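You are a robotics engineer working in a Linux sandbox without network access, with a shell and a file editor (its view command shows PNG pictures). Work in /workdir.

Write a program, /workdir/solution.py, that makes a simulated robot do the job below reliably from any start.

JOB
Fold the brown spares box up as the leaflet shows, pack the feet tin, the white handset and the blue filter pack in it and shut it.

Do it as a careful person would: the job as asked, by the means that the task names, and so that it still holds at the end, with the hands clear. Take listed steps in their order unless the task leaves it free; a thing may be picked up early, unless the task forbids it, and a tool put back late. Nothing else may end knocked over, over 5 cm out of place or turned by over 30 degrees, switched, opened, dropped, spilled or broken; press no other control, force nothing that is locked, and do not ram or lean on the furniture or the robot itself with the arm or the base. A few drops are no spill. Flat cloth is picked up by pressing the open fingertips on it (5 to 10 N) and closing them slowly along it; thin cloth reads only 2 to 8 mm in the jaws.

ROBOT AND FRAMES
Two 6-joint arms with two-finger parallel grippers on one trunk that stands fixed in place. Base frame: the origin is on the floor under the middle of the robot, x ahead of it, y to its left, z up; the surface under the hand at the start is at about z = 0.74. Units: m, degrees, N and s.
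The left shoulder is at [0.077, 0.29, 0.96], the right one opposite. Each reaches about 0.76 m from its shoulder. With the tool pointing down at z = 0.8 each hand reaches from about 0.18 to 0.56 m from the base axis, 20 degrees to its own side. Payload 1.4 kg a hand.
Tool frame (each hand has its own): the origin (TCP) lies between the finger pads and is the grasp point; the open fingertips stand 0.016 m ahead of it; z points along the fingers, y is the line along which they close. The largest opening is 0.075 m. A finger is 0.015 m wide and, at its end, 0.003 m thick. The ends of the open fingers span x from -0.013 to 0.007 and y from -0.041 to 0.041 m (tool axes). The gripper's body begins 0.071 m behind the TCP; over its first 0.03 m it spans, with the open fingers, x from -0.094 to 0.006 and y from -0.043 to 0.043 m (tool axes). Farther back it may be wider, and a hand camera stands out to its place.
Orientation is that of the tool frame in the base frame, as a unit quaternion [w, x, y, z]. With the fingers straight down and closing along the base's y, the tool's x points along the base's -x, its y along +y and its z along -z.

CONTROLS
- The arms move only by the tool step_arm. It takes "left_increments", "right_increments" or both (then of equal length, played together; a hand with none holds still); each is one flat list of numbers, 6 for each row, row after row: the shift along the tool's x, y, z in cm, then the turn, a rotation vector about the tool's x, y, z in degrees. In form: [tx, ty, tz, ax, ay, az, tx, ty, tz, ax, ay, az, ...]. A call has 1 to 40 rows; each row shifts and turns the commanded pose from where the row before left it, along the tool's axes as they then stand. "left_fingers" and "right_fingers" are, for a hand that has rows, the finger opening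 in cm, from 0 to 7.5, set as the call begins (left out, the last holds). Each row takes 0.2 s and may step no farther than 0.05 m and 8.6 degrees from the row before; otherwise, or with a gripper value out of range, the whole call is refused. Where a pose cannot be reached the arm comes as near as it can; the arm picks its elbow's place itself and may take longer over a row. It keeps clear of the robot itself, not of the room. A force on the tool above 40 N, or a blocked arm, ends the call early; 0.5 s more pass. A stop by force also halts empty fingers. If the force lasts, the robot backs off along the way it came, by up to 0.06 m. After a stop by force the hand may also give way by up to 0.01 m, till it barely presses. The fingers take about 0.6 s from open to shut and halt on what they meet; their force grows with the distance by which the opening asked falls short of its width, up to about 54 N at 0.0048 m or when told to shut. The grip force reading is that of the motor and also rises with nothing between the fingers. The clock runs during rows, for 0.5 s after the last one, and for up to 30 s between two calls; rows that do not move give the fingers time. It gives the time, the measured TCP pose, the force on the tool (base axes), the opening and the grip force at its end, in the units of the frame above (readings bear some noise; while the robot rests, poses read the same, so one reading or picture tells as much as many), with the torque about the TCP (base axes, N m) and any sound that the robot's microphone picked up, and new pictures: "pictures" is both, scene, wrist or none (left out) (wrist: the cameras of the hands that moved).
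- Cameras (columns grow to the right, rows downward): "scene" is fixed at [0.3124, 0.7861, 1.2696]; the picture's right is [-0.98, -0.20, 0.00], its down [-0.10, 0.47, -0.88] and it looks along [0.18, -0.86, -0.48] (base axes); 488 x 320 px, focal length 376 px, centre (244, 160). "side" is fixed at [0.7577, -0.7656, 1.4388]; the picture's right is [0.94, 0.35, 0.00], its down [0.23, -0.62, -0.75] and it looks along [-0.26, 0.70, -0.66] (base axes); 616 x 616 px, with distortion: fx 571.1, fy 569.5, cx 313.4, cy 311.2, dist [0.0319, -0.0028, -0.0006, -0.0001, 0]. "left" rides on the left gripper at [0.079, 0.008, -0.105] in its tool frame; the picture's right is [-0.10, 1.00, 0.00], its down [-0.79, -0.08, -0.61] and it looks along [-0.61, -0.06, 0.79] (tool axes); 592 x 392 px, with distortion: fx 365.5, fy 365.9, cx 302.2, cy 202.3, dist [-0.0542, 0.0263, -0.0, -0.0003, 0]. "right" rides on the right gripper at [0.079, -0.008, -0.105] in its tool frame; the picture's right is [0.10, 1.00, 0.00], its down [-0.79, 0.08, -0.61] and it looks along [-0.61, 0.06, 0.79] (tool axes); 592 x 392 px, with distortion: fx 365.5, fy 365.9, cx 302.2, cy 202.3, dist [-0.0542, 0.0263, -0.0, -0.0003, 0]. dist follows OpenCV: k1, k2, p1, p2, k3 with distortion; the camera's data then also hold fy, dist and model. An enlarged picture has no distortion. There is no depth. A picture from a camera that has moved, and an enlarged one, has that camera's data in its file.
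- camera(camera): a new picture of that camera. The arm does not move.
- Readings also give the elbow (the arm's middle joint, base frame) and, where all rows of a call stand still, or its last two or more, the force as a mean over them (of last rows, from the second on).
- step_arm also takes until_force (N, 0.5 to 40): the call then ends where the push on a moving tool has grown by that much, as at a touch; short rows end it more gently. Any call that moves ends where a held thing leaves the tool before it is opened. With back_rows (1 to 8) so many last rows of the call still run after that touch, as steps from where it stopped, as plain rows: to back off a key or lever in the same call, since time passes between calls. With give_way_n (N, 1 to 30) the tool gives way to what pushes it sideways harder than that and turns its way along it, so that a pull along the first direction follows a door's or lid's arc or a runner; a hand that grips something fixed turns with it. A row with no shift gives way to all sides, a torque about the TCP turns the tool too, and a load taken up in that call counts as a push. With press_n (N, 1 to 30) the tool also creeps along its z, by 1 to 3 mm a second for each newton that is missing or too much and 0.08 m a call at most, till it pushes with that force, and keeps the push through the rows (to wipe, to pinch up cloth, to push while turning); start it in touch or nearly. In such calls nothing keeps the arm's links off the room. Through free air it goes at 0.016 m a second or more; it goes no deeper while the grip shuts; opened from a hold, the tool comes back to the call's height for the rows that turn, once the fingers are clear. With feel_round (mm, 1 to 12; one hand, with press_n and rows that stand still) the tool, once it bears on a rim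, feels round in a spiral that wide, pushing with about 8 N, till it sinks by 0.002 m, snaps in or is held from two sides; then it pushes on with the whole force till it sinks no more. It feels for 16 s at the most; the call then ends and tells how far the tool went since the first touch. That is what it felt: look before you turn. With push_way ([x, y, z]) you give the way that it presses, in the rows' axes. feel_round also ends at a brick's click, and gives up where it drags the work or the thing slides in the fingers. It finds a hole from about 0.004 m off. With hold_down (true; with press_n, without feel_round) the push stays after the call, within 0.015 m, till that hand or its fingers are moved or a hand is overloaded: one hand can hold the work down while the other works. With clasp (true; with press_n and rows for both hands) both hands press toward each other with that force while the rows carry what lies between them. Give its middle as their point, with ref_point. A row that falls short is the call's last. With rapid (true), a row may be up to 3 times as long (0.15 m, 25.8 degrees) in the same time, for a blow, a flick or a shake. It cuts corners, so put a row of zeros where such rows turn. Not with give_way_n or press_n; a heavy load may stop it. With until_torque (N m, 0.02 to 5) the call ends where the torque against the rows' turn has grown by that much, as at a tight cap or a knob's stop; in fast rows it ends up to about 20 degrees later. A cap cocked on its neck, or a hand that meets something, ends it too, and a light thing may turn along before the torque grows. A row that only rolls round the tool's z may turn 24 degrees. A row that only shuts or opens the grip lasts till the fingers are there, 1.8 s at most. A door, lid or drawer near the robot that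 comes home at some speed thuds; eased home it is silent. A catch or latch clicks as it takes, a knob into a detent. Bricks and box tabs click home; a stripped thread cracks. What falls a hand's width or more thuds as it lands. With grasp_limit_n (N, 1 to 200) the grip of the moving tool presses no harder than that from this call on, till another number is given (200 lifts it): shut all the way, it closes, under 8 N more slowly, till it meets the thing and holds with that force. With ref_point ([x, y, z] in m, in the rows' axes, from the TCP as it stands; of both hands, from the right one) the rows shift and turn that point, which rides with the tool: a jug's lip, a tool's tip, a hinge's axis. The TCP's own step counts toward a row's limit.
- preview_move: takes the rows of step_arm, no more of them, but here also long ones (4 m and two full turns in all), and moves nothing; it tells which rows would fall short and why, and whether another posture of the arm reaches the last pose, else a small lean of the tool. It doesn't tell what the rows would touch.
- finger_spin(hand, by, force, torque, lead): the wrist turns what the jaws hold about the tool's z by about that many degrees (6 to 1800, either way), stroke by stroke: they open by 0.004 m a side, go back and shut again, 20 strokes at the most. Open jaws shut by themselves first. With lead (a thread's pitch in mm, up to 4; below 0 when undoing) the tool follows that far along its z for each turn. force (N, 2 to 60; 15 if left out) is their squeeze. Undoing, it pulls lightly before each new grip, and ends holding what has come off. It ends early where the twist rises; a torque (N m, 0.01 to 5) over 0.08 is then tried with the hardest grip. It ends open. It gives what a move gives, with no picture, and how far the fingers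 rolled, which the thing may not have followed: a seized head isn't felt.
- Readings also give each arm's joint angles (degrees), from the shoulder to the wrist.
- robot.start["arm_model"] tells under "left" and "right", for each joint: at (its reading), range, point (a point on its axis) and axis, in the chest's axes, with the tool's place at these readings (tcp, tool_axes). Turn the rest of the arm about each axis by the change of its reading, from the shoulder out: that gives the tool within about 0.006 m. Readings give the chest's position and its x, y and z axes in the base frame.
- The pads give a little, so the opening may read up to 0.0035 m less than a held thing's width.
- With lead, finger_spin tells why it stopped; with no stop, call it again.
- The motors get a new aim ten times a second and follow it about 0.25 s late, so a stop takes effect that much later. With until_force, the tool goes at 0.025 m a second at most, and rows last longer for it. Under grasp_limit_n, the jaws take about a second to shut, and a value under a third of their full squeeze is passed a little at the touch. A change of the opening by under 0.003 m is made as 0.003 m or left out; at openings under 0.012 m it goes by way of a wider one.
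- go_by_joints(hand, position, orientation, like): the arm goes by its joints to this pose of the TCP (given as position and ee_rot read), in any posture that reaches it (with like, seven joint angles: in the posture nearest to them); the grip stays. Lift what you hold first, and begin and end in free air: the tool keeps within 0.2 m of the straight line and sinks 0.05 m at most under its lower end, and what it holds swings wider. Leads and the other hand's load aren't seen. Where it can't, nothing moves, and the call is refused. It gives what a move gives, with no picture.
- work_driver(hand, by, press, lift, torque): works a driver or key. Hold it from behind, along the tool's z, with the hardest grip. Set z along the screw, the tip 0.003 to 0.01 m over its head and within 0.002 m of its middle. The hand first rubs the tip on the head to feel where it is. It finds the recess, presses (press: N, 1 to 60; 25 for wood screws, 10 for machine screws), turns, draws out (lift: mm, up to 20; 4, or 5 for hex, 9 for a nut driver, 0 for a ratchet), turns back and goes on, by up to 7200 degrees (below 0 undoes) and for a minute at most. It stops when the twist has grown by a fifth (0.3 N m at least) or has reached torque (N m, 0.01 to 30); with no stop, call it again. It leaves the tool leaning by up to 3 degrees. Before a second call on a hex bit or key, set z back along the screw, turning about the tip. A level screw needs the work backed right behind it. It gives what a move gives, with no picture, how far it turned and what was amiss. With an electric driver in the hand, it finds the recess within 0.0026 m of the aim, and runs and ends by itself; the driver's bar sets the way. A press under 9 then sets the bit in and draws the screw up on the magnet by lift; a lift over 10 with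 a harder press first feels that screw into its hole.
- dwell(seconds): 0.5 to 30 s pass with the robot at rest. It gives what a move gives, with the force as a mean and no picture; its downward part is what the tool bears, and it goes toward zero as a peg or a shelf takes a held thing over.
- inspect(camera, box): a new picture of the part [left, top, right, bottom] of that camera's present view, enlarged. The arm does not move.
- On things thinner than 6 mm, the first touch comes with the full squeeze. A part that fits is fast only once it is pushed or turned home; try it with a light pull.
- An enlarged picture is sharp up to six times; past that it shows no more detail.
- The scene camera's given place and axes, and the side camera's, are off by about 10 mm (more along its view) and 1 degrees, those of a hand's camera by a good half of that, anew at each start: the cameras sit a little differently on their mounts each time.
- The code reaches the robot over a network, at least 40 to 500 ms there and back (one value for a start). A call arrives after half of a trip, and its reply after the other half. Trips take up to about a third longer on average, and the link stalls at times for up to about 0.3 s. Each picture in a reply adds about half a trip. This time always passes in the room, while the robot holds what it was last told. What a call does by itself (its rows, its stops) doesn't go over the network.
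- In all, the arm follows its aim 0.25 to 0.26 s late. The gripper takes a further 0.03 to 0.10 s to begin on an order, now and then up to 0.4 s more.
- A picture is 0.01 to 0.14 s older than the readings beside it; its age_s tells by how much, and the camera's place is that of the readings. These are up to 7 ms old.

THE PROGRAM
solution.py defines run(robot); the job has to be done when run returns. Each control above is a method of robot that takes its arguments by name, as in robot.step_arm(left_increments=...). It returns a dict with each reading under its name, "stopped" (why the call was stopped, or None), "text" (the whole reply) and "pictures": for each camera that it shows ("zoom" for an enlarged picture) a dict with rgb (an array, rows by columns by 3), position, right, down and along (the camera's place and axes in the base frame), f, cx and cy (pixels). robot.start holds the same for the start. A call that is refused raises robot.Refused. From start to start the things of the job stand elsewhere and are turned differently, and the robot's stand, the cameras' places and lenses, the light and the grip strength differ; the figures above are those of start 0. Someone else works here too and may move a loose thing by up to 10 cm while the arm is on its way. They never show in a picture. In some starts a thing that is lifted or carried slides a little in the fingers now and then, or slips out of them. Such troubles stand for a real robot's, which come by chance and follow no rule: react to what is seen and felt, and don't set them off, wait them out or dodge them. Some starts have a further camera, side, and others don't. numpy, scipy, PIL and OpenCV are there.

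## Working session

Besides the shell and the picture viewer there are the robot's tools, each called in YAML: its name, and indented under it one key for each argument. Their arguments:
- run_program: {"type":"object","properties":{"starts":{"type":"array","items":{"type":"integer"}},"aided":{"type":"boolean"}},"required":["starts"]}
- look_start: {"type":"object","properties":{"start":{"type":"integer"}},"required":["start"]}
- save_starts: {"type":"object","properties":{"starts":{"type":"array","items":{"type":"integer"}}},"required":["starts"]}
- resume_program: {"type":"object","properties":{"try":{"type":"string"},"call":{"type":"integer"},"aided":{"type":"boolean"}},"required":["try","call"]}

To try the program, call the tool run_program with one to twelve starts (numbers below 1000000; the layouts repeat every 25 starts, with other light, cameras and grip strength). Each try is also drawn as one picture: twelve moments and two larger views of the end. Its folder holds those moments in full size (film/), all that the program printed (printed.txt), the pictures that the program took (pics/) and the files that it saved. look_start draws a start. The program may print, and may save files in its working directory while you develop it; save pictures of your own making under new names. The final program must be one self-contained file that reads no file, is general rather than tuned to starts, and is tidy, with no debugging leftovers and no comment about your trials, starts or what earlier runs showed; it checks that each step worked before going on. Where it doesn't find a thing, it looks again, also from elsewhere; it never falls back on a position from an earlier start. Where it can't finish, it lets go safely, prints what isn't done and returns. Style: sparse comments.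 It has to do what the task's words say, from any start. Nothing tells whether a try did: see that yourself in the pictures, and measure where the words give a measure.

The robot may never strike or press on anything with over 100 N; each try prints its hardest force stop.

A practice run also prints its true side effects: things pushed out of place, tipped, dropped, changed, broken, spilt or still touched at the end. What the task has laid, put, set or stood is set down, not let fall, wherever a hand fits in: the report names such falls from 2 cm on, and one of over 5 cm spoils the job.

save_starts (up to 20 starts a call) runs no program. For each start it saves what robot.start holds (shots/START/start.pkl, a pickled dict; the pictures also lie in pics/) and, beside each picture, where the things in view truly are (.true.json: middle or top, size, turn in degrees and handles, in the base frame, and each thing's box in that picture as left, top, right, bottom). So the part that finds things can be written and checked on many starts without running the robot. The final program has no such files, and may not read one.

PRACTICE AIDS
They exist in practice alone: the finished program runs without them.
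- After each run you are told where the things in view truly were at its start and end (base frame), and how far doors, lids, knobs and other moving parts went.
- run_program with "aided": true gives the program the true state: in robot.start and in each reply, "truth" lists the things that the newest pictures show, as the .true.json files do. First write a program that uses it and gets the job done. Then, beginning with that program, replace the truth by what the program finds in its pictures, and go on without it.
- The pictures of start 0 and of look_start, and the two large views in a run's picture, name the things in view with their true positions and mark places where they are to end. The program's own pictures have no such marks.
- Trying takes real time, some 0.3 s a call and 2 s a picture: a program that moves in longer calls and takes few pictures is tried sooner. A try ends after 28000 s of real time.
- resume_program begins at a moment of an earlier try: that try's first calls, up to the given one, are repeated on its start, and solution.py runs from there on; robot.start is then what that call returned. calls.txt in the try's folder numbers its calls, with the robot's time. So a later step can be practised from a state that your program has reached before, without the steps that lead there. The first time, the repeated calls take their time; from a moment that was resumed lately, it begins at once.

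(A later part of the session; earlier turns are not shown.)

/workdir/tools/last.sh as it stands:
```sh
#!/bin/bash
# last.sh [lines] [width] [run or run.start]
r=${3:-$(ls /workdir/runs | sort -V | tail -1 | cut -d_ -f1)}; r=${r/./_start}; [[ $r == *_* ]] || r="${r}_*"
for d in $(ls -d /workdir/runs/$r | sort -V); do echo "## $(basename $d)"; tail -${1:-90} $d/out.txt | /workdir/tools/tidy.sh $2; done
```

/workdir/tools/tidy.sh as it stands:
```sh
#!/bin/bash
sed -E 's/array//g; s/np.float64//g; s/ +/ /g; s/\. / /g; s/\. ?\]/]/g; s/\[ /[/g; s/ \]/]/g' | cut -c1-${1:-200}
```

run_program:
  starts: [0,2,6,9,10,11,16,17,20,21]
  aided: true

```text
start 0: the program ran to its end; ended at 1658 s after 1189 calls; force stops 0; side effects: none; picture: runs/057_start0/film.png
truly, at the start (base frame, m): brown spares box middle [0.451, -0.047, 0.742], turned -158.0 degrees; feet tin middle [0.399, 0.304, 0.752], turned -49.0 degrees; brown spares box inside top [0.451, -0.048, 0.744], turned -158.0 degrees; white handset middle [0.643, 0.059, 0.748], turned 117.0 degrees; blue filter pack middle [0.663, -0.431, 0.75], turned -158.0 degrees; brown spares box right back ear middle [0.39, -0.188, 0.742], turned to -0.0 degrees (shut 90.0, open 0.0); brown spares box inner wall middle [0.391, 0.102, 0.742], turned to -0.0 degrees (shut 90.0, open 0.0); brown spares box right side middle [0.349, -0.088, 0.742], turned to 0.1 degrees (shut 90.0, open 0.0); brown spares box wall top middle [0.4, 0.079, 0.742], turned to -0.0 degrees (shut 90.0, open 0.0); brown spares box right front ear middle [0.308, 0.016, 0.742], turned to 0.0 degrees (shut 90.0, open 0.0); brown spares box front wall middle [0.41, 0.055, 0.742], turned to -0.0 degrees (shut 90.0, open 0.0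); brown spares box right lid wing middle [0.44, -0.285, 0.742], turned to 0.0 degrees (shut 90.0, open 0.0); brown spares box back wall middle [0.492, -0.148, 0.742], turned to 0.0 degrees (shut 90.0, open 0.0); brown spares box left front ear middle [0.51, 0.098, 0.743], turned to -0.0 degrees (shut 90.0, open 0.0); brown spares box lid middle [0.531, -0.245, 0.742], turned to -0.0 degrees (shut 90.0, open 0.0); brown spares box left back ear middle [0.592, -0.107, 0.743], turned to -0.0 degrees (shut 90.0, open 0.0)
truly, at the end (base frame, m): brown spares box middle [0.4, 0.095, 0.741], turned -180.0 degrees; feet tin middle [0.423, 0.113, 0.755], turned 162.0 degrees; brown spares box inside top [0.4, 0.093, 0.743], turned -180.0 degrees; white handset middle [0.408, 0.048, 0.751], turned 92.0 degrees; blue filter pack middle [0.354, 0.124, 0.753], turned 2.0 degrees; brown spares box wall top middle [0.4, 0.178, 0.787], turned to 90.6 degrees (shut 90.0, open 0.0); brown spares box right front ear middle [0.342, 0.178, 0.764], turned to 89.6 degrees (shut 90.0, open 0.0); brown spares box front wall middle [0.4, 0.182, 0.764], turned to 89.3 degrees (shut 90.0, open 0.0); brown spares box lid flap middle [0.4, 0.17, 0.768], turned to 86.7 degrees (shut 90.0, open 0.0); brown spares box inner wall middle [0.4, 0.174, 0.764], turned to 88.5 degrees (shut 90.0, open 0.0); brown spares box left front ear middle [0.458, 0.178, 0.764], turned to 89.6 degrees (shut 90.0, open 0.0); brown spares box lid middle [0.4, 0.088, 0.787], turned to 92.8 degrees (shut 90.0, open 0.0); brown spares box right lid wing middle [0.318, 0.09, 0.769], turned to 87.6 degrees (shut 90.0, open 0.0); brown spares box right side middle [0.314, 0.094, 0.764], turned to 89.9 degrees (shut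 90.0, open 0.0); brown spares box left lid wing middle [0.483, 0.091, 0.769], turned to 87.5 degrees (shut 90.0, open 0.0); brown spares box left side middle [0.487, 0.095, 0.764], turned to 89.2 degrees (shut 90.0, open 0.0)
truly, parts that move: brown spares box right back ear turns from 90 (shut) to 0 (open) degrees: -0 at the start, -46.8 to 171.5 on the way, 89.4 at the end; brown spares box inner wall turns from 90 (shut) to 0 (open) degrees: -0 at the start, -0 to 110.4 on the way, 88.5 at the end; brown spares box right side turns from 90 (shut) to 0 (open) degrees: 0.1 at the start, 0.1 to 154.1 on the way, 89.9 at the end; brown spares box wall top turns from 90 (shut) to 0 (open) degrees: -0 at the start, -0 to 97.6 on the way, 90.6 at the end; brown spares box right front ear turns from 90 (shut) to 0 (open) degrees: 0 at the start, -46.4 to 172 on the way, 89.6 at the end; brown spares box front wall turns from 90 (shut) to 0 (open) degrees: -0 at the start, -0.1 to 90.2 on the way, 89.3 at the end; brown spares box right lid wing turns from 90 (shut) to 0 (open) degrees: 0 at the start, 0 to 161.3 on the way, 87.6 at the end; brown spares box back wall turns from 90 (shut) to 0 (open) degrees: 0 at the start, 0 to 90.6 on the way, 87.2 at the end

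start 2: the program did not end by itself; ended at 3336 s after 2245 calls; force stops 0; side effects: sb box on the floor; ft tee was pushed out of place; picture: runs/057_start2/film.png
truly, at the start (base frame, m): brown spares box middle [0.486, -0.096, 0.743], turned -153.0 degrees; feet tin middle [0.347, 0.265, 0.752], turned -26.0 degrees; brown spares box inside top [0.487, -0.098, 0.744], turned -153.0 degrees; white handset middle [0.562, 0.229, 0.748], turned -47.0 degrees; blue filter pack middle [0.683, -0.515, 0.75], turned -149.0 degrees; brown spares box right side middle [0.389, -0.146, 0.742], turned to 0.1 degrees (shut 90.0, open 0.0); brown spares box right back ear middle [0.438, -0.243, 0.742], turned to -0.0 degrees (shut 90.0, open 0.0); brown spares box inner wall middle [0.413, 0.047, 0.742], turned to -0.0 degrees (shut 90.0, open 0.0); brown spares box right front ear middle [0.338, -0.046, 0.742], turned to 0.1 degrees (shut 90.0, open 0.0); brown spares box wall top middle [0.424, 0.024, 0.743], turned to -0.0 degrees (shut 90.0, open 0.0); brown spares box front wall middle [0.436, 0.001, 0.743], turned to -0.0 degrees (shut 90.0, open 0.0); brown spares box back wall middle [0.536, -0.194, 0.743], turned to 0.0 degrees (shut 90.0, open 0.0); brown spares box right lid wing middle [0.496, -0.334, 0.742], turned to -0.0 degrees (shut 90.0, open 0.0); brown spares box left front ear middle [0.532, 0.053, 0.744], turned to -0.0 degrees (shut 90.0, open 0.0); brown spares box lid middle [0.583, -0.286, 0.743], turned to -0.3 degrees (shut 90.0, open 0.0); brown spares box left side middle [0.583, -0.047, 0.744], turned to 0.0 degrees (shut 90.0, open 0.0)
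truly, at the end (base frame, m): brown spares box middle [0.385, -0.061, 0.001], turned 150.0 degrees; feet tin middle [0.568, 0.174, 0.752], turned 108.0 degrees; white handset middle [0.52, 0.338, 0.748], turned -94.0 degrees; blue filter pack middle [0.683, -0.515, 0.75], turned -149.0 degrees; folded orange t-shirt middle [0.433, -0.508, 0.771], turned -89.0 degrees; folded orange t-shirt middle [0.431, -0.505, 0.75], turned -91.0 degrees
truly, parts that move: brown spares box right side turns from 90 (shut) to 0 (open) degrees: 0.1 at the start, 0.1 to 110.7 on the way, 55.9 at the end; brown spares box right back ear turns from 90 (shut) to 0 (open) degrees: -0 at the start, -0 to -0 on the way, -0 at the end; brown spares box inner wall turns from 90 (shut) to 0 (open) degrees: -0 at the start, -0 to -0 on the way, 0 at the end; brown spares box right front ear turns from 90 (shut) to 0 (open) degrees: 0.1 at the start, 0.1 to 0.6 on the way, 0.3 at the end; brown spares box wall top turns from 90 (shut) to 0 (open) degrees: -0 at the start, -0 to -0 on the way, 0 at the end; brown spares box front wall turns from 90 (shut) to 0 (open) degrees: -0 at the start, -0 to 0.7 on the way, -0 at the end; brown spares box back wall turns from 90 (shut) to 0 (open) degrees: 0 at the start, -1 to 1 on the way, -1 at the end; brown spares box right lid wing turns from 90 (shut) to 0 (open) degrees: -0 at the start, -0 to 0.3 on the way, 0.3 at the end

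start 6: the program ran to its end; ended at 2225 s after 1662 calls; force stops 1, the hardest at 40 N; side effects: none; picture: runs/057_start6/film.png
truly, at the start (base frame, m): brown spares box middle [0.431, 0.081, 0.741], turned -167.0 degrees; feet tin middle [0.407, 0.351, 0.752], turned 27.0 degrees; brown spares box inside top [0.432, 0.079, 0.743], turned -167.0 degrees; white handset middle [0.618, 0.263, 0.748], turned -150.0 degrees; blue filter pack middle [0.748, -0.3, 0.75], turned 41.0 degrees; brown spares box right back ear middle [0.349, -0.049, 0.741], turned to 0.0 degrees (shut 90.0, open 0.0); brown spares box right side middle [0.325, 0.057, 0.741], turned to 0.0 degrees (shut 90.0, open 0.0); brown spares box right lid wing middle [0.381, -0.151, 0.741], turned to 0.0 degrees (shut 90.0, open 0.0); brown spares box back wall middle [0.455, -0.026, 0.741], turned to -0.0 degrees (shut 90.0, open 0.0); brown spares box right front ear middle [0.301, 0.167, 0.741], turned to -0.0 degrees (shut 90.0, open 0.0); brown spares box inner wall middle [0.397, 0.238, 0.741], turned to 0.0 degrees (shut 90.0, open 0.0); brown spares box wall top middle [0.402, 0.213, 0.741], turned to 0.0 degrees (shut 90.0, open 0.0); brown spares box front wall middle [0.408, 0.188, 0.741], turned to -0.0 degrees (shut 90.0, open 0.0); brown spares box lid middle [0.478, -0.127, 0.741], turned to -0.0 degrees (shut 90.0, open 0.0); brown spares box left front ear middle [0.514, 0.214, 0.741], turned to -0.0 degrees (shut 90.0, open 0.0); brown spares box lid flap middle [0.499, -0.224, 0.741], turned to 0.0 degrees (shut 90.0, open 0.0)
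truly, at the end (base frame, m): brown spares box middle [0.407, 0.124, 0.741], turned 179.0 degrees; feet tin middle [0.438, 0.148, 0.755], turned -106.0 degrees; brown spares box inside top [0.407, 0.123, 0.743], turned 179.0 degrees; white handset middle [0.396, 0.081, 0.751], turned -90.0 degrees; blue filter pack middle [0.749, -0.299, 0.75], turned 41.0 degrees; brown spares box lid flap middle [0.403, -0.185, 0.752], turned to 36.0 degrees (shut 90.0, open 0.0); brown spares box wall top middle [0.408, 0.208, 0.787], turned to 86.9 degrees (shut 90.0, open 0.0); brown spares box right front ear middle [0.35, 0.208, 0.765], turned to 89.6 degrees (shut 90.0, open 0.0); brown spares box right lid wing middle [0.321, -0.091, 0.759], turned to 87.6 degrees (shut 90.0, open 0.0); brown spares box front wall middle [0.408, 0.211, 0.764], turned to 89.3 degrees (shut 90.0, open 0.0); brown spares box inner wall middle [0.408, 0.204, 0.765], turned to 92.2 degrees (shut 90.0, open 0.0); brown spares box lid middle [0.404, -0.089, 0.742], turned to -0.0 degrees (shut 90.0, open 0.0); brown spares box left lid wing middle [0.487, -0.093, 0.759], turned to 86.2 degrees (shut 90.0, open 0.0); brown spares box left front ear middle [0.467, 0.207, 0.765], turned to 89.6 degrees (shut 90.0, open 0.0); brown spares box right side middle [0.32, 0.125, 0.764], turned to 89.0 degrees (shut 90.0, open 0.0); brown spares box back wall middle [0.406, 0.015, 0.742], turned to 0.0 degrees (shut 90.0, open 0.0)
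truly, parts that move: brown spares box right back ear turns from 90 (shut) to 0 (open) degrees: 0 at the start, -33.7 to 172 on the way, 89.7 at the end; brown spares box right side turns from 90 (shut) to 0 (open) degrees: 0 at the start, 0 to 150.4 on the way, 89 at the end; brown spares box right lid wing turns from 90 (shut) to 0 (open) degrees: 0 at the start, 0 to 161 on the way, 87.6 at the end; brown spares box back wall turns from 90 (shut) to 0 (open) degrees: -0 at the start, -0.1 to 0.1 on the way, 0 at the end; brown spares box right front ear turns from 90 (shut) to 0 (open) degrees: -0 at the start, -33.3 to 172 on the way, 89.6 at the end; brown spares box inner wall turns from 90 (shut) to 0 (open) degrees: 0 at the start, -0.1 to 108.2 on the way, 92.2 at the end; brown spares box wall top turns from 90 (shut) to 0 (open) degrees: 0 at the start, 0 to 97.5 on the way, 86.9 at the end; brown spares box front wall turns from 90 (shut) to 0 (open) degrees: -0 at the start, -0.2 to 89.9 on the way, 89.3 at the end

start 9: the program ran to its end; ended at 2009 s after 1588 calls; force stops 0; side effects: none; picture: runs/057_start9/film.png
truly, at the start (base frame, m): brown spares box middle [0.468, 0.132, 0.741], turned -169.0 degrees; feet tin middle [0.587, 0.355, 0.752], turned 19.0 degrees; brown spares box inside top [0.468, 0.13, 0.743], turned -169.0 degrees; white handset middle [0.657, 0.123, 0.748], turned -179.0 degrees; blue filter pack middle [0.747, -0.378, 0.75], turned 108.0 degrees; brown spares box right front ear middle [0.34, 0.221, 0.741], turned to -0.0 degrees (shut 90.0, open 0.0); brown spares box right lid wing middle [0.411, -0.099, 0.741], turned to 0.0 degrees (shut 90.0, open 0.0); brown spares box right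 side middle [0.361, 0.111, 0.741], turned to 0.0 degrees (shut 90.0, open 0.0); brown spares box front wall middle [0.447, 0.239, 0.741], turned to -0.0 degrees (shut 90.0, open 0.0); brown spares box wall top middle [0.442, 0.265, 0.741], turned to 0.0 degrees (shut 90.0, open 0.0); brown spares box inner wall middle [0.438, 0.29, 0.741], turned to 0.0 degrees (shut 90.0, open 0.0); brown spares box right back ear middle [0.381, 0.005, 0.741], turned to 0.0 degrees (shut 90.0, open 0.0); brown spares box lid middle [0.508, -0.078, 0.741], turned to -0.0 degrees (shut 90.0, open 0.0); brown spares box lid flap middle [0.527, -0.175, 0.741], turned to 0.0 degrees (shut 90.0, open 0.0); brown spares box left front ear middle [0.554, 0.262, 0.741], turned to -0.0 degrees (shut 90.0, open 0.0); brown spares box back wall middle [0.488, 0.025, 0.741], turned to -0.0 degrees (shut 90.0, open 0.0)
truly, at the end (base frame, m): brown spares box middle [0.399, 0.162, 0.741], turned 169.0 degrees; feet tin middle [0.431, 0.178, 0.755], turned 18.0 degrees; brown spares box inside top [0.399, 0.16, 0.743], turned 169.0 degrees; white handset middle [0.394, 0.12, 0.751], turned 79.0 degrees; blue filter pack middle [0.748, -0.381, 0.75], turned 109.0 degrees; brown spares box wall top middle [0.415, 0.244, 0.787], turned to 87.1 degrees (shut 90.0, open 0.0); brown spares box right front ear middle [0.358, 0.255, 0.764], turned to 89.6 degrees (shut 90.0, open 0.0); brown spares box front wall middle [0.416, 0.247, 0.764], turned to 89.3 degrees (shut 90.0, open 0.0); brown spares box inner wall middle [0.414, 0.24, 0.765], turned to 92.0 degrees (shut 90.0, open 0.0); brown spares box lid flap middle [0.341, -0.142, 0.752], turned to 34.1 degrees (shut 90.0, open 0.0); brown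 spares box right side middle [0.314, 0.178, 0.764], turned to 89.5 degrees (shut 90.0, open 0.0); brown spares box left front ear middle [0.472, 0.233, 0.765], turned to 89.6 degrees (shut 90.0, open 0.0); brown spares box left lid wing middle [0.441, -0.066, 0.759], turned to 83.8 degrees (shut 90.0, open 0.0); folded orange t-shirt middle [0.465, -0.423, 0.771], turned -81.0 degrees; folded orange t-shirt middle [0.479, -0.407, 0.75], turned -90.0 degrees; brown spares box lid middle [0.359, -0.048, 0.741], turned to -0.0 degrees (shut 90.0, open 0.0)
truly, parts that move: brown spares box right front ear turns from 90 (shut) to 0 (open) degrees: -0 at the start, -43.3 to 172 on the way, 89.6 at the end; brown spares box right lid wing turns from 90 (shut) to 0 (open) degrees: 0 at the start, 0 to 160.3 on the way, 86.9 at the end; brown spares box right side turns from 90 (shut) to 0 (open) degrees: 0 at the start, 0 to 153.3 on the way, 89.5 at the end; brown spares box front wall turns from 90 (shut) to 0 (open) degrees: -0 at the start, -1.1 to 89.9 on the way, 89.3 at the end; brown spares box wall top turns from 90 (shut) to 0 (open) degrees: 0 at the start, 0 to 97.7 on the way, 87.1 at the end; brown spares box inner wall turns from 90 (shut) to 0 (open) degrees: 0 at the start, -0.2 to 108.4 on the way, 92 at the end; brown spares box right back ear turns from 90 (shut) to 0 (open) degrees: 0 at the start, -43.7 to 172 on the way, 90.7 at the end; brown spares box lid turns from 90 (shut) to 0 (open) degrees: -0 at the start, -0.1 to 0.1 on the way, -0 at the end

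start 10: the program ran to its end; ended at 1843 s after 1224 calls; force stops 1, the hardest at 40 N; side effects: none; picture: runs/057_start10/film.png
truly, at the start (base frame, m): brown spares box middle [0.336, -0.061, 0.742], turned 8.0 degrees; feet tin middle [0.223, 0.359, 0.752], turned -129.0 degrees; brown spares box inside top [0.336, -0.06, 0.744], turned 8.0 degrees; white handset middle [0.418, 0.329, 0.748], turned 151.0 degrees; blue filter pack middle [0.644, -0.32, 0.75], turned 79.0 degrees; brown spares box left side middle [0.228, -0.076, 0.742], turned to 0.0 degrees (shut 90.0, open 0.0); brown spares box left front ear middle [0.244, -0.187, 0.742], turned to -0.0 degrees (shut 90.0, open 0.0); brown spares box lid flap middle [0.293, 0.248, 0.742], turned to -0.0 degrees (shut 90.0, open 0.0); brown spares box front wall middle [0.351, -0.17, 0.742], turned to -0.0 degrees (shut 90.0, open 0.0); brown spares box lid middle [0.307, 0.15, 0.742], turned to -0.0 degrees (shut 90.0, open 0.0); brown spares box left back ear middle [0.213, 0.031, 0.742], turned to 0.0 degrees (shut 90.0, open 0.0); brown spares box right lid wing middle [0.405, 0.166, 0.743], turned to -0.0 degrees (shut 90.0, open 0.0); brown spares box wall top middle [0.355, -0.195, 0.742], turned to -0.0 degrees (shut 90.0, open 0.0); brown spares box back wall middle [0.321, 0.047, 0.742], turned to -0.0 degrees (shut 90.0, open 0.0); brown spares box inner wall middle [0.358, -0.221, 0.742], turned to -0.0 degrees (shut 90.0, open 0.0); brown spares box left lid wing middle [0.208, 0.139, 0.742], turned to 0.0 degrees (shut 90.0, open 0.0)
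truly, at the end (base frame, m): brown spares box middle [0.403, -0.098, 0.742], turned 0.0 degrees; feet tin middle [0.223, 0.359, 0.752], turned -129.0 degrees; brown spares box inside top [0.403, -0.096, 0.743], turned 0.0 degrees; white handset middle [0.418, 0.329, 0.748], turned 151.0 degrees; blue filter pack middle [0.644, -0.32, 0.75], turned 79.0 degrees; brown spares box lid flap middle [0.401, 0.211, 0.753], turned to 37.7 degrees (shut 90.0, open 0.0); folded orange t-shirt middle [0.315, -0.402, 0.771], turned -76.0 degrees; brown spares box wall top middle [0.404, -0.181, 0.787], turned to 89.0 degrees (shut 90.0, open 0.0); brown spares box left lid wing middle [0.319, 0.118, 0.759], turned to 87.0 degrees (shut 90.0, open 0.0); brown spares box front wall middle [0.404, -0.185, 0.764], turned to 89.3 degrees (shut 90.0, open 0.0); brown spares box left front ear middle [0.345, -0.182, 0.764], turned to 89.6 degrees (shut 90.0, open 0.0); brown spares box inner wall middle [0.404, -0.178, 0.764], turned to 90.1 degrees (shut 90.0, open 0.0); folded orange t-shirt middle [0.282, -0.416, 0.75], turned -97.0 degrees; brown spares box lid middle [0.402, 0.115, 0.741], turned to 0.0 degrees (shut 90.0, open 0.0); brown spares box right front ear middle [0.462, -0.181, 0.764], turned to 89.6 degrees (shut 90.0, open 0.0); brown spares box right lid wing middle [0.486, 0.119, 0.759], turned to 82.0 degrees (shut 90.0, open 0.0)
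truly, parts that move: brown spares box left side turns from 90 (shut) to 0 (open) degrees: 0 at the start, 0 to 148.9 on the way, 89.1 at the end; brown spares box left front ear turns from 90 (shut) to 0 (open) degrees: -0 at the start, -28.1 to 172 on the way, 89.6 at the end; brown spares box lid flap turns from 90 (shut) to 0 (open) degrees: -0 at the start, -0 to 82.7 on the way, 37.7 at the end; brown spares box front wall turns from 90 (shut) to 0 (open) degrees: -0 at the start, -0.1 to 89.9 on the way, 89.3 at the end; brown spares box lid turns from 90 (shut) to 0 (open) degrees: -0 at the start, -0.1 to 0.3 on the way, 0 at the end; brown spares box left back ear turns from 90 (shut) to 0 (open) degrees: 0 at the start, -28.4 to 172 on the way, 91.6 at the end; brown spares box right lid wing turns from 90 (shut) to 0 (open) degrees: -0 at the start, -0 to 156.3 on the way, 82 at the end; brown spares box wall top turns from 90 (shut) to 0 (open) degrees: -0 at the start, -0 to 97.6 on the way, 89 at the end

start 11: the program ran to its end; ended at 139 s after 80 calls; force stops 0; side effects: none; picture: runs/057_start11/film.png
truly, at the start (base frame, m): brown spares box middle [0.482, 0.05, 0.741], turned 160.0 degrees; feet tin middle [0.63, 0.345, 0.752], turned -61.0 degrees; brown spares box inside top [0.481, 0.048, 0.743], turned 160.0 degrees; white handset middle [0.409, 0.289, 0.748], turned -88.0 degrees; blue filter pack middle [0.684, -0.303, 0.75], turned -180.0 degrees; brown spares box right back ear middle [0.343, -0.016, 0.741], turned to 0.0 degrees (shut 90.0, open 0.0); brown spares box right lid wing middle [0.316, -0.121, 0.741], turned to 0.0 degrees (shut 90.0, open 0.0); brown spares box right side middle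 [0.379, 0.086, 0.741], turned to 0.0 degrees (shut 90.0, open 0.0); brown spares box lid middle [0.41, -0.151, 0.741], turned to -0.0 degrees (shut 90.0, open 0.0); brown spares box back wall middle [0.445, -0.053, 0.741], turned to -0.0 degrees (shut 90.0, open 0.0); brown spares box right front ear middle [0.416, 0.191, 0.741], turned to -0.0 degrees (shut 90.0, open 0.0); brown spares box lid flap middle [0.377, -0.245, 0.741], turned to 0.0 degrees (shut 90.0, open 0.0); brown spares box front wall middle [0.518, 0.153, 0.741], turned to -0.0 degrees (shut 90.0, open 0.0); brown spares box left lid wing middle [0.503, -0.188, 0.741], turned to 0.0 degrees (shut 90.0, open 0.0); brown spares box wall top middle [0.527, 0.177, 0.741], turned to 0.0 degrees (shut 90.0, open 0.0); brown spares box left back ear middle [0.548, -0.089, 0.741], turned to 0.0 degrees (shut 90.0, open 0.0)
truly, at the end (base frame, m): brown spares box middle [0.482, 0.05, 0.741], turned 160.0 degrees; feet tin middle [0.63, 0.345, 0.752], turned -61.0 degrees; brown spares box inside top [0.481, 0.048, 0.743], turned 160.0 degrees; white handset middle [0.409, 0.289, 0.748], turned -88.0 degrees; blue filter pack middle [0.684, -0.303, 0.75], turned -180.0 degrees; brown spares box lid flap middle [0.377, -0.245, 0.741], turned to 0.0 degrees (shut 90.0, open 0.0); brown spares box right front ear middle [0.416, 0.191, 0.741], turned to -0.0 degrees (shut 90.0, open 0.0); folded orange t-shirt middle [0.433, -0.458, 0.771], turned -89.0 degrees; brown spares box right lid wing middle [0.316, -0.121, 0.741], turned to 0.0 degrees (shut 90.0, open 0.0); brown spares box lid middle [0.41, -0.151, 0.741], turned to -0.0 degrees (shut 90.0, open 0.0); folded orange t-shirt middle [0.431, -0.455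, 0.75], turned -91.0 degrees; brown spares box right side middle [0.379, 0.086, 0.741], turned to 0.0 degrees (shut 90.0, open 0.0); brown spares box left lid wing middle [0.503, -0.188, 0.741], turned to 0.0 degrees (shut 90.0, open 0.0); brown spares box inner wall middle [0.536, 0.201, 0.741], turned to 0.0 degrees (shut 90.0, open 0.0); brown spares box wall top middle [0.527, 0.177, 0.741], turned to 0.0 degrees (shut 90.0, open 0.0); brown spares box front wall middle [0.518, 0.153, 0.741], turned to -0.0 degrees (shut 90.0, open 0.0)
truly, parts that move: brown spares box right back ear turns from 90 (shut) to 0 (open) degrees: 0 at the start, 0 to 0 on the way, 0 at the end; brown spares box right lid wing turns from 90 (shut) to 0 (open) degrees: 0 at the start, 0 to 0 on the way, 0 at the end; brown spares box right side turns from 90 (shut) to 0 (open) degrees: 0 at the start, 0 to 0 on the way, 0 at the end; brown spares box lid turns from 90 (shut) to 0 (open) degrees: -0 at the start, -0 to -0 on the way, -0 at the end; brown spares box back wall turns from 90 (shut) to 0 (open) degrees: -0 at the start, -0 to -0 on the way, -0 at the end; brown spares box right front ear turns from 90 (shut) to 0 (open) degrees: -0 at the start, -0 to -0 on the way, -0 at the end; brown spares box lid flap turns from 90 (shut) to 0 (open) degrees: 0 at the start, 0 to 0 on the way, 0 at the end; brown spares box front wall turns from 90 (shut) to 0 (open) degrees: -0 at the start, -0 to -0 on the way, -0 at the end

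start 16: the program ran to its end; ended at 146 s after 80 calls; force stops 0; side effects: none; picture: runs/057_start16/film.png
truly, at the start (base frame, m): brown spares box middle [0.479, 0.176, 0.741], turned -169.0 degrees; feet tin middle [0.449, 0.451, 0.752], turned 146.0 degrees; brown spares box inside top [0.479, 0.174, 0.743], turned -169.0 degrees; white handset middle [0.7, 0.175, 0.748], turned 42.0 degrees; blue filter pack middle [0.681, -0.163, 0.75], turned -136.0 degrees; brown spares box right front ear middle [0.351, 0.265, 0.741], turned to -0.0 degrees (shut 90.0, open 0.0); brown spares box right side middle [0.372, 0.155, 0.741], turned to 0.0 degrees (shut 90.0, open 0.0); brown spares box right back ear middle [0.393, 0.049, 0.741], turned to 0.0 degrees (shut 90.0, open 0.0); brown spares box right lid wing middle [0.423, -0.055, 0.741], turned to 0.0 degrees (shut 90.0, open 0.0); brown spares box front wall middle [0.458, 0.283, 0.741], turned to -0.0 degrees (shut 90.0, open 0.0); brown spares box wall top middle [0.453, 0.309, 0.741], turned to 0.0 degrees (shut 90.0, open 0.0); brown spares box inner wall middle [0.448, 0.334, 0.741], turned to 0.0 degrees (shut 90.0, open 0.0); brown spares box back wall middle [0.5, 0.069, 0.741], turned to -0.0 degrees (shut 90.0, open 0.0); brown spares box lid middle [0.52, -0.033, 0.741], turned to -0.0 degrees (shut 90.0, open 0.0); brown spares box left front ear middle [0.565, 0.307, 0.741], turned to -0.0 degrees (shut 90.0, open 0.0); brown spares box left side middle [0.586, 0.197, 0.741], turned to 0.0 degrees (shut 90.0, open 0.0)
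truly, at the end (base frame, m): brown spares box middle [0.479, 0.176, 0.741], turned -169.0 degrees; feet tin middle [0.449, 0.451, 0.752], turned 146.0 degrees; brown spares box inside top [0.479, 0.174, 0.743], turned -169.0 degrees; white handset middle [0.7, 0.175, 0.748], turned 42.0 degrees; blue filter pack middle [0.681, -0.163, 0.75], turned -136.0 degrees; brown spares box right front ear middle [0.351, 0.265, 0.741], turned to -0.0 degrees (shut 90.0, open 0.0); brown spares box inner wall middle [0.448, 0.334, 0.741], turned to 0.0 degrees (shut 90.0, open 0.0); brown spares box wall top middle [0.453, 0.309, 0.741], turned to 0.0 degrees (shut 90.0, open 0.0); brown spares box front wall middle [0.458, 0.283, 0.741], turned to -0.0 degrees (shut 90.0, open 0.0); brown spares box right side middle [0.372, 0.155, 0.741], turned to 0.0 degrees (shut 90.0, open 0.0); folded orange t-shirt middle [0.483, -0.358, 0.771], turned -89.0 degrees; folded orange t-shirt middle [0.481, -0.355, 0.75], turned -91.0 degrees; brown spares box left front ear middle [0.565, 0.307, 0.741], turned to -0.0 degrees (shut 90.0, open 0.0); brown spares box right back ear middle [0.393, 0.049, 0.741], turned to 0.0 degrees (shut 90.0, open 0.0); brown spares box right lid wing middle [0.423, -0.055, 0.741], turned to 0.0 degrees (shut 90.0, open 0.0); brown spares box lid flap middle [0.539, -0.131, 0.741], turned to 0.0 degrees (shut 90.0, open 0.0)
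truly, parts that move: brown spares box right front ear turns from 90 (shut) to 0 (open) degrees: -0 at the start, -0 to -0 on the way, -0 at the end; brown spares box right side turns from 90 (shut) to 0 (open) degrees: 0 at the start, 0 to 0 on the way, 0 at the end; brown spares box right back ear turns from 90 (shut) to 0 (open) degrees: 0 at the start, 0 to 0 on the way, 0 at the end; brown spares box right lid wing turns from 90 (shut) to 0 (open) degrees: 0 at the start, 0 to 0 on the way, 0 at the end; brown spares box front wall turns from 90 (shut) to 0 (open) degrees: -0 at the start, -0 to -0 on the way, -0 at the end; brown spares box wall top turns from 90 (shut) to 0 (open) degrees: 0 at the start, 0 to 0 on the way, 0 at the end; brown spares box inner wall turns from 90 (shut) to 0 (open) degrees: 0 at the start, 0 to 0 on the way, 0 at the end; brown spares box back wall turns from 90 (shut) to 0 (open) degrees: -0 at the start, -0 to -0 on the way, -0 at the end

start 17: the program ran to its end; ended at 1519 s after 1127 calls; force stops 0; side effects: none; picture: runs/057_start17/film.png
truly, at the start (base frame, m): brown spares box middle [0.323, 0.026, 0.741], turned -168.0 degrees; feet tin middle [0.288, 0.267, 0.752], turned 79.0 degrees; brown spares box inside top [0.324, 0.024, 0.743], turned -168.0 degrees; white handset middle [0.469, 0.334, 0.748], turned -110.0 degrees; blue filter pack middle [0.714, -0.306, 0.75], turned 127.0 degrees; brown spares box back wall middle [0.346, -0.081, 0.741], turned to -0.0 degrees (shut 90.0, open 0.0); brown spares box right back ear middle [0.239, -0.102, 0.741], turned to 0.0 degrees (shut 90.0, open 0.0); brown spares box lid middle [0.367, -0.183, 0.741], turned to -0.0 degrees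 (shut 90.0, open 0.0); brown spares box right lid wing middle [0.27, -0.206, 0.741], turned to 0.0 degrees (shut 90.0, open 0.0); brown spares box right side middle [0.217, 0.004, 0.741], turned to 0.0 degrees (shut 90.0, open 0.0); brown spares box left back ear middle [0.452, -0.058, 0.741], turned to 0.0 degrees (shut 90.0, open 0.0); brown spares box inner wall middle [0.291, 0.183, 0.741], turned to 0.0 degrees (shut 90.0, open 0.0); brown spares box wall top middle [0.296, 0.158, 0.741], turned to 0.0 degrees (shut 90.0, open 0.0); brown spares box left lid wing middle [0.464, -0.166, 0.741], turned to 0.0 degrees (shut 90.0, open 0.0); brown spares box front wall middle [0.301, 0.133, 0.741], turned to -0.0 degrees (shut 90.0, open 0.0); brown spares box left front ear middle [0.408, 0.158, 0.741], turned to -0.0 degrees (shut 90.0, open 0.0)
truly, at the end (base frame, m): brown spares box middle [0.375, 0.103, 0.742], turned 179.0 degrees; feet tin middle [0.3, 0.363, 0.752], turned 75.0 degrees; brown spares box inside top [0.375, 0.101, 0.743], turned 179.0 degrees; white handset middle [0.47, 0.359, 0.748], turned -111.0 degrees; blue filter pack middle [0.714, -0.306, 0.75], turned 127.0 degrees; brown spares box wall top middle [0.376, 0.218, 0.78], turned to 36.7 degrees (shut 90.0, open 0.0); brown spares box inner wall middle [0.376, 0.198, 0.793], turned to 65.7 degrees (shut 90.0, open 0.0); brown spares box lid flap middle [0.371, -0.21, 0.742], turned to 0.0 degrees (shut 90.0, open 0.0); brown spares box front wall middle [0.376, 0.204, 0.759], turned to 51.8 degrees (shut 90.0, open 0.0); brown spares box right front ear middle [0.316, 0.188, 0.766], turned to 88.9 degrees (shut 90.0, open 0.0); brown spares box left front ear middle [0.436, 0.187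, 0.767], turned to 88.1 degrees (shut 90.0, open 0.0); brown spares box lid middle [0.372, -0.11, 0.742], turned to -0.0 degrees (shut 90.0, open 0.0); brown spares box right lid wing middle [0.273, -0.112, 0.742], turned to 0.1 degrees (shut 90.0, open 0.0); brown spares box left lid wing middle [0.472, -0.114, 0.742], turned to 0.0 degrees (shut 90.0, open 0.0); brown spares box right side middle [0.287, 0.104, 0.764], turned to 85.6 degrees (shut 90.0, open 0.0); folded orange t-shirt middle [0.333, -0.458, 0.771], turned -89.0 degrees
truly, parts that move: brown spares box back wall turns from 90 (shut) to 0 (open) degrees: -0 at the start, -0 to 0.3 on the way, 0 at the end; brown spares box right back ear turns from 90 (shut) to 0 (open) degrees: 0 at the start, -27.4 to 172 on the way, 90.8 at the end; brown spares box lid turns from 90 (shut) to 0 (open) degrees: -0 at the start, -0.1 to 0.5 on the way, -0 at the end; brown spares box right lid wing turns from 90 (shut) to 0 (open) degrees: 0 at the start, 0 to 0.1 on the way, 0.1 at the end; brown spares box right side turns from 90 (shut) to 0 (open) degrees: 0 at the start, 0 to 148.4 on the way, 85.6 at the end; brown spares box left back ear turns from 90 (shut) to 0 (open) degrees: 0 at the start, -17.9 to 172 on the way, 82.1 at the end; brown spares box inner wall turns from 90 (shut) to 0 (open) degrees: 0 at the start, -1.3 to 118.9 on the way, 65.7 at the end; brown spares box wall top turns from 90 (shut) to 0 (open) degrees: 0 at the start, 0 to 99.1 on the way, 36.7 at the end

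start 20: the program ran to its end; ended at 137 s after 80 calls; force stops 0; side effects: none; picture: runs/057_start20/film.png
truly, at the start (base frame, m): brown spares box middle [0.316, -0.091, 0.742], turned 16.0 degrees; feet tin middle [0.254, 0.312, 0.752], turned 23.0 degrees; brown spares box inside top [0.316, -0.089, 0.743], turned 16.0 degrees; white handset middle [0.418, 0.247, 0.748], turned -100.0 degrees; blue filter pack middle [0.63, -0.354, 0.75], turned 41.0 degrees; brown spares box front wall middle [0.346, -0.196, 0.742], turned to -0.0 degrees (shut 90.0, open 0.0); brown spares box wall top middle [0.353, -0.221, 0.742], turned to -0.0 degrees (shut 90.0, open 0.0); brown spares box inner wall middle [0.36, -0.246, 0.742], turned to -0.0 degrees (shut 90.0, open 0.0); brown spares box left front ear middle [0.242, -0.228, 0.742], turned to -0.0 degrees (shut 90.0, open 0.0); brown spares box right front ear middle [0.451, -0.169, 0.743], turned to 2.0 degrees (shut 90.0, open 0.0); brown spares box lid middle [0.258, 0.114, 0.742], turned to 0.0 degrees (shut 90.0, open 0.0); brown spares box left side middle [0.211, -0.121, 0.742], turned to 0.0 degrees (shut 90.0, open 0.0); brown spares box right side middle [0.421, -0.061, 0.742], turned to 0.0 degrees (shut 90.0, open 0.0); brown spares box back wall middle [0.287, 0.014, 0.742], turned to 0.0 degrees (shut 90.0, open 0.0); brown spares box left lid wing middle [0.162, 0.09, 0.741], turned to 0.0 degrees (shut 90.0, open 0.0); brown spares box right lid wing middle [0.353, 0.144, 0.742], turned to -0.0 degrees (shut 90.0, open 0.0)
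truly, at the end (base frame, m): brown spares box middle [0.316, -0.091, 0.742], turned 16.0 degrees; feet tin middle [0.254, 0.312, 0.752], turned 23.0 degrees; brown spares box inside top [0.316, -0.089, 0.743], turned 16.0 degrees; white handset middle [0.418, 0.247, 0.748], turned -100.0 degrees; blue filter pack middle [0.63, -0.354, 0.75], turned 41.0 degrees; brown spares box inner wall middle [0.36, -0.246, 0.742], turned to -0.0 degrees (shut 90.0, open 0.0); brown spares box left front ear middle [0.242, -0.228, 0.742], turned to -0.0 degrees (shut 90.0, open 0.0); brown spares box wall top middle [0.353, -0.221, 0.742], turned to -0.0 degrees (shut 90.0, open 0.0); brown spares box lid flap middle [0.231, 0.21, 0.742], turned to -0.0 degrees (shut 90.0, open 0.0); brown spares box front wall middle [0.346, -0.196, 0.742], turned to -0.0 degrees (shut 90.0, open 0.0); brown spares box right lid wing middle [0.353, 0.144, 0.742], turned to -0.0 degrees (shut 90.0, open 0.0); folded orange t-shirt middle [0.283, -0.508, 0.771], turned -89.0 degrees; brown spares box lid middle [0.258, 0.114, 0.742], turned to 0.0 degrees (shut 90.0, open 0.0); folded orange t-shirt middle [0.281, -0.505, 0.75], turned -91.0 degrees; brown spares box left side middle [0.211, -0.121, 0.742], turned to 0.0 degrees (shut 90.0, open 0.0); brown spares box right front ear middle [0.451, -0.169, 0.743], turned to 2.0 degrees (shut 90.0, open 0.0)
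truly, parts that move: brown spares box front wall turns from 90 (shut) to 0 (open) degrees: -0 at the start, -0 to -0 on the way, -0 at the end; brown spares box wall top turns from 90 (shut) to 0 (open) degrees: -0 at the start, -0 to -0 on the way, -0 at the end; brown spares box inner wall turns from 90 (shut) to 0 (open) degrees: -0 at the start, -0 to -0 on the way, -0 at the end; brown spares box left front ear turns from 90 (shut) to 0 (open) degrees: -0 at the start, -0 to -0 on the way, -0 at the end; brown spares box right front ear turns from 90 (shut) to 0 (open) degrees: 2 at the start, 2 to 2 on the way, 2 at the end; brown spares box lid turns from 90 (shut) to 0 (open) degrees: 0 at the start, 0 to 0 on the way, 0 at the end; brown spares box left side turns from 90 (shut) to 0 (open) degrees: 0 at the start, 0 to 0 on the way, 0 at the end; brown spares box right side turns from 90 (shut) to 0 (open) degrees: 0 at the start, 0 to 0 on the way, 0 at the end

start 21: the program ran to its end; ended at 140 s after 80 calls; force stops 0; side effects: none; picture: runs/057_start21/film.png
truly, at the start (base frame, m): brown spares box middle [0.415, 0.247, 0.741], turned 172.0 degrees; feet tin middle [0.342, 0.509, 0.752], turned 56.0 degrees; brown spares box inside top [0.415, 0.245, 0.743], turned 172.0 degrees; white handset middle [0.505, 0.494, 0.748], turned 107.0 degrees; blue filter pack middle [0.751, -0.213, 0.75], turned -173.0 degrees; brown spares box right lid wing middle [0.286, 0.047, 0.741], turned to 0.0 degrees (shut 90.0, open 0.0); brown spares box right front ear middle [0.324, 0.373, 0.741], turned to -0.0 degrees (shut 90.0, open 0.0); brown spares box right side middle [0.307, 0.263, 0.741], turned to 0.0 degrees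 (shut 90.0, open 0.0); brown spares box lid middle [0.384, 0.036, 0.741], turned to -0.0 degrees (shut 90.0, open 0.0); brown spares box right back ear middle [0.292, 0.155, 0.741], turned to 0.0 degrees (shut 90.0, open 0.0); brown spares box lid flap middle [0.37, -0.063, 0.741], turned to 0.0 degrees (shut 90.0, open 0.0); brown spares box front wall middle [0.431, 0.355, 0.741], turned to -0.0 degrees (shut 90.0, open 0.0); brown spares box wall top middle [0.435, 0.38, 0.741], turned to 0.0 degrees (shut 90.0, open 0.0); brown spares box inner wall middle [0.439, 0.405, 0.741], turned to 0.0 degrees (shut 90.0, open 0.0); brown spares box back wall middle [0.399, 0.138, 0.741], turned to -0.0 degrees (shut 90.0, open 0.0); brown spares box left lid wing middle [0.482, 0.018, 0.741], turned to 0.0 degrees (shut 90.0, open 0.0)
truly, at the end (base frame, m): brown spares box middle [0.415, 0.247, 0.741], turned 172.0 degrees; feet tin middle [0.342, 0.509, 0.752], turned 56.0 degrees; brown spares box inside top [0.415, 0.245, 0.743], turned 172.0 degrees; white handset middle [0.505, 0.494, 0.748], turned 107.0 degrees; blue filter pack middle [0.751, -0.213, 0.75], turned -173.0 degrees; brown spares box right side middle [0.307, 0.263, 0.741], turned to 0.0 degrees (shut 90.0, open 0.0); folded orange t-shirt middle [0.433, -0.308, 0.771], turned -89.0 degrees; brown spares box right front ear middle [0.324, 0.373, 0.741], turned to -0.0 degrees (shut 90.0, open 0.0); folded orange t-shirt middle [0.431, -0.305, 0.75], turned -91.0 degrees; brown spares box right back ear middle [0.292, 0.155, 0.741], turned to 0.0 degrees (shut 90.0, open 0.0); brown spares box front wall middle [0.431, 0.355, 0.741], turned to -0.0 degrees (shut 90.0, open 0.0); brown spares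 box wall top middle [0.435, 0.38, 0.741], turned to 0.0 degrees (shut 90.0, open 0.0); brown spares box inner wall middle [0.439, 0.405, 0.741], turned to 0.0 degrees (shut 90.0, open 0.0); brown spares box back wall middle [0.399, 0.138, 0.741], turned to -0.0 degrees (shut 90.0, open 0.0); brown spares box left side middle [0.523, 0.231, 0.741], turned to 0.0 degrees (shut 90.0, open 0.0); brown spares box left front ear middle [0.54, 0.341, 0.741], turned to -0.0 degrees (shut 90.0, open 0.0)
truly, parts that move: brown spares box right lid wing turns from 90 (shut) to 0 (open) degrees: 0 at the start, 0 to 0 on the way, 0 at the end; brown spares box right front ear turns from 90 (shut) to 0 (open) degrees: -0 at the start, -0 to -0 on the way, -0 at the end; brown spares box right side turns from 90 (shut) to 0 (open) degrees: 0 at the start, 0 to 0 on the way, 0 at the end; brown spares box lid turns from 90 (shut) to 0 (open) degrees: -0 at the start, -0 to -0 on the way, -0 at the end; brown spares box right back ear turns from 90 (shut) to 0 (open) degrees: 0 at the start, 0 to 0 on the way, 0 at the end; brown spares box lid flap turns from 90 (shut) to 0 (open) degrees: 0 at the start, 0 to 0 on the way, 0 at the end; brown spares box front wall turns from 90 (shut) to 0 (open) degrees: -0 at the start, -0 to -0 on the way, -0 at the end; brown spares box wall top turns from 90 (shut) to 0 (open) degrees: 0 at the start, 0 to 0 on the way, 0 at the end
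```

```bash
cd /workdir; tools/last.sh 2 150
```

```text
## 057_start0
== shut 1189
end 21:05 21:52 1189 cpu 100 at=410,95,-89.5 front=89 ridge=91 inner=88 back=87 lid=93 flap=87 sN=90 wN=88 eNf=90 eNb=89 sF=89 wF=88 eFf=90 eFb=89
## 057_start2
 plan slide right y=211 x=-10 heading=0 lean=0 room=0.058
sliding the box: right hand would fall short: row 15 (row 15: the arm would meet the robot's body; short by 0.005 m and 1.0 degrees; no clear posture 
## 057_start6
FAILED packing the blue filter pack
end 21:05 21:49 1662 cpu 131 at=398,118,-91.2 front=89 ridge=87 inner=92 flap=36 sN=89 wN=88 eNf=90 eNb=90 sF=89 wF=86 eFf=90 eFb=92
## 057_start9
FAILED packing the blue filter pack
end 21:05 21:46 1588 cpu 128 at=388,158,-101.5 front=89 ridge=87 inner=92 flap=34 sN=90 wN=87 eNf=90 eNb=91 sF=89 wF=84 eFf=90 eFb=86
## 057_start10

end 21:05 22:11 1224 cpu 98 at=394,-107,89.2 front=89 ridge=89 inner=90 flap=38 sN=89 wN=87 eNf=90 eNb=92 sF=89 wF=82 eFf=90 eFb=91
## 057_start11
FAILED finding the flat box
end 21:05 21:08 80 cpu 12 at=482,50,-109.5
## 057_start16
FAILED finding the flat box
end 21:05 21:08 80 cpu 12 at=479,176,-79.3
## 057_start17
FAILED locking the front wall
end 21:05 21:46 1127 cpu 96 at=376,103,-90.7 front=52 ridge=37 inner=66 sN=86 eNf=89 eNb=91 sF=84 eFf=88 eFb=82
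## 057_start20
FAILED finding the flat box
end 21:05 21:08 80 cpu 12 at=316,-91,106.1 eNf=2
## 057_start21
FAILED finding the flat box
end 21:05 21:08 80 cpu 12 at=415,247,-98.3
```

```bash
cd /workdir
ls -la --time-style=full-iso runs/057_start2 | cut -c24-; ls -l --time-style=full-iso runs/057_start2/pics | sort -k6,7 | tail -2 | cut -c24-; tail -3 runs/057_start2/calls.txt | cut -c1-200; tail -5 runs/057_start2/printed.txt | cut -c1-300; wc -l runs/057_start2/out.txt; grep -v "plan " runs/057_start2/out.txt | head -32 | tools/tidy.sh 150
```

```text
nt    4096 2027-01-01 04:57:11.495674886 +0000 .
nt    4096 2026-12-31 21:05:57.238641484 +0000 ..
nt   53774 1970-01-01 00:00:00.000000000 +0000 calls.txt
nt    4096 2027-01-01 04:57:10.571674852 +0000 film
nt 1138343 1970-01-01 00:00:00.000000000 +0000 film.png
nt    5893 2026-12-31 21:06:37.906209325 +0000 marks.pkl
nt   16176 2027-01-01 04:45:47.351661310 +0000 out.txt
nt   61440 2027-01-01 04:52:28.593806164 +0000 pics
nt       0 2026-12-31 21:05:29.834275102 +0000 printed.txt
nt  103209 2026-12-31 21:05:29.540861040 +0000 solution.py
t 362113 1970-01-01 00:00:00.000000000 +0000 007_right.png
t 477138 1970-01-01 00:00:00.000000000 +0000 000_side.png
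2243 3333.2 s step_arm
2244 3333.6 s preview_move
2245 3335.9 s step_arm
259 runs/057_start2/out.txt
found 484,-100,-63.1 agree 0.99 486,-96,-63.0 edge 0.271 tin=345,264,154 hand=560,228,44 pack=678,-520,120
== survey 28
28 slide 434,-70,-68.9 PIN 661,-179,1 > at=467,-82,-65.8 
54 slide 417,-52,-71.5 PIN 643,-173,1 > at=463,-76,-66.7 agree 0.99/8
84 slide 413,-46,-72.5 PIN 640,-170,1 > at=442,-57,-68.5 
110 slide 392,-67,-77.1 PIN 613,-155,1 > at=416,-65,-72.6 
136 slide 366,-55,-81.2 PIN 583,-110,1 > at=400,-55,-72.0 
162 slide 360,-25,-77.7 PIN 571,-107,1 > at=401,-40,-76.8 
188 slide 361,-20,-85.4 PIN 565,-101,1 > at=399,-35,-78.2 
214 slide 369,-5,-83.9 PIN 562,-104,1 > at=395,-21,-80.5 
240 slide 365,9,-86.2 PIN 556,-98,1 > at=395,-13,-82.9 
266 slide 365,7,-91.5 PIN 550,-86,1 > at=396,-9,-84.6 
292 raising > at=396,-7,-83.8 sF=14 
319 slide 376,23,-89.5 PIN 550,-92,1 > at=393,5,-87.0 
345 slide 363,35,-89.9 PIN 541,-89,1 > at=389,13,-88.9 
373 park > at=390,12,-89.0 tin=345,312,153 
396 park > at=390,13,-89.0 hand=521,291,0 
417 slide 370,43,-94.7 PIN 535,-86,1 > at=388,21,-91.8 
443 slide 378,51,-97.6 PIN 529,-80,1 > at=391,30,-95.7 
470 slide 371,60,-98.6 PIN 526,-77,1 > at=389,40,-97.3 
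497 slide 369,70,-100.2 PIN 520,-74,1 > at=388,45,-98.8 
524 slide 368,75,-101.7 PIN 514,-83,1 > at=387,50,-100.0 
551 slide 367,80,-102.9 PIN 511,-74,1 > at=386,56,-101.8 
578 raising > at=385,57,-101.7 sF=23 !sF=32 
making room: there is no free place for the feet tin
609 park > 
making room: there is no free place for the feet tin
617 park > 
making room: there is no free place for the feet tin
625 park > 
making room: there is no free place for the feet tin
633 park > at=385,56,-101.7 
```

```bash
cd /workdir; tools/last.sh 9 150 057.10; echo; tools/last.sh 14 130 057.6;  tools/last.sh 12 130 057.9; tools/last.sh 22 150 057.17
```

```text
## 057_start10
 File "solution.py", line 1895, in pack_all
 File "solution.py", line 1882, in pack
 File "solution.py", line 1988, in locate
 File "solution.py", line 1159, in locate
 File "solution.py", line 977, in find
 File "solution.py", line 956, in match
TypeError: cannot unpack non-iterable numpy.float32 object

end 21:05 22:11 1224 cpu 98 at=394,-107,89.2 front=89 ridge=89 inner=90 flap=38 sN=89 wN=87 eNf=90 eNb=92 sF=89 wF=82 eFf=90 eFb=91

## 057_start6
1480 pack=738,-308,130
 plan carry right lean=-32 tilt=-6 0 0 along=1 0 room=-48
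1480 fetch > at=399,117,-91.3 pack=522,-308,130!735,-309,130 
1536 pack=736,-308,130
 plan carry right lean=-32 tilt=-6 0 0 along=1 0 room=-49
1536 fetch > at=398,118,-91.3 pack=533,-308,130!735,-309,130 
1592 pack=738,-308,130
 plan carry right lean=-32 tilt=-6 0 0 along=1 0 room=-49
1592 fetch > pack=522,-308,130!736,-309,130 
1648 pack=738,-307,130
 plan carry right lean=-33 tilt=-6 0 0 along=0.98 0 room=-48
1648 fetch > pack=522,-307,130!736,-309,130 
FAILED packing the blue filter pack
end 21:05 21:49 1662 cpu 131 at=398,118,-91.2 front=89 ridge=87 inner=92 flap=36 sN=89 wN=88 eNf=90 eNb=90 sF=89 wF=86 eFf=90 eFb=
## 057_start9
1462 fetch > at=392,107,-89.3 pack=519,-241,18!729,-389,-162 agree 0.83/4
1498 pack=732,-385,18!729,-389,-162
 plan carry right lean=40 tilt=-6 0 180 along=-5 0 room=-45
1498 fetch > pack=528,-241,18!729,-389,-162 
1534 pack=736,-386,18!729,-389,-162
 plan carry right lean=40 tilt=-6 0 180 along=-5 0 room=-51
1534 fetch > pack=520,-242,18!729,-390,-162 
1570 pack=736,-386,18!729,-390,-162
 plan carry right lean=40 tilt=-6 0 180 along=-5 0 room=-51
1570 fetch > at=388,157,-101.3 tin=421,173,18 hand=381,115,168 pack=520,-242,18!729,-390,-162 agree 0.98/8
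FAILED packing the blue filter pack
end 21:05 21:46 1588 cpu 128 at=388,158,-101.5 front=89 ridge=87 inner=92 flap=34 sN=90 wN=87 eNf=90 eNb=91 sF=89 wF=84 eFf=90 eFb
## 057_start17
545 lifting > at=383,111,-89.1 inner=6 !ridge=4 !inner=2 
578 park > at=382,111,-89.1 hand=474,359,-21 
599 lifting > at=383,117,-89.1 inner=8 !inner=3 
630 lifting > at=383,124,-89.2 inner=13 !inner=7 
663 lifting > at=383,128,-89.1 inner=17 !inner=10 
692 lifting > at=383,132,-89.3 inner=21 !inner=12 
721 setting > sN=84 
744 setting > sF=85 
769 slide 394,100,-92.0 > at=389,105,-90.6 
783 crease_ridge > at=392,104,-90.7 front=22 ridge=43 !ridge=53 
locking the front wall: the wall has not rolled over
829 roll_front > at=392,105,-90.6 front=42 ridge=21 inner=72 !ridge=31 !inner=61 
locking the front wall: the wall has not rolled over
878 roll_front > at=392,105,-90.5 front=43 ridge=22 inner=76 !ridge=36 !inner=61 !eFf=85 
locking the front wall: the wall has not rolled over
927 roll_front > front=44 ridge=24 inner=77 !ridge=38 !inner=62 
976 slide 372,95,-93.4 PIN 526,-110,1 > at=374,98,-90.0 
1000 roll_front > at=375,103,-90.8 front=40 ridge=27 inner=72 !ridge=36 !inner=61 !eFb=83 
locking the front wall: the wall has not rolled over
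1078 roll_front > at=376,103,-90.8 front=54 ridge=11 inner=92 !ridge=37 !inner=66 
FAILED locking the front wall
end 21:05 21:46 1127 cpu 96 at=376,103,-90.7 front=52 ridge=37 inner=66 sN=86 eNf=89 eNb=91 sF=84 eFf=88 eFb=82
```

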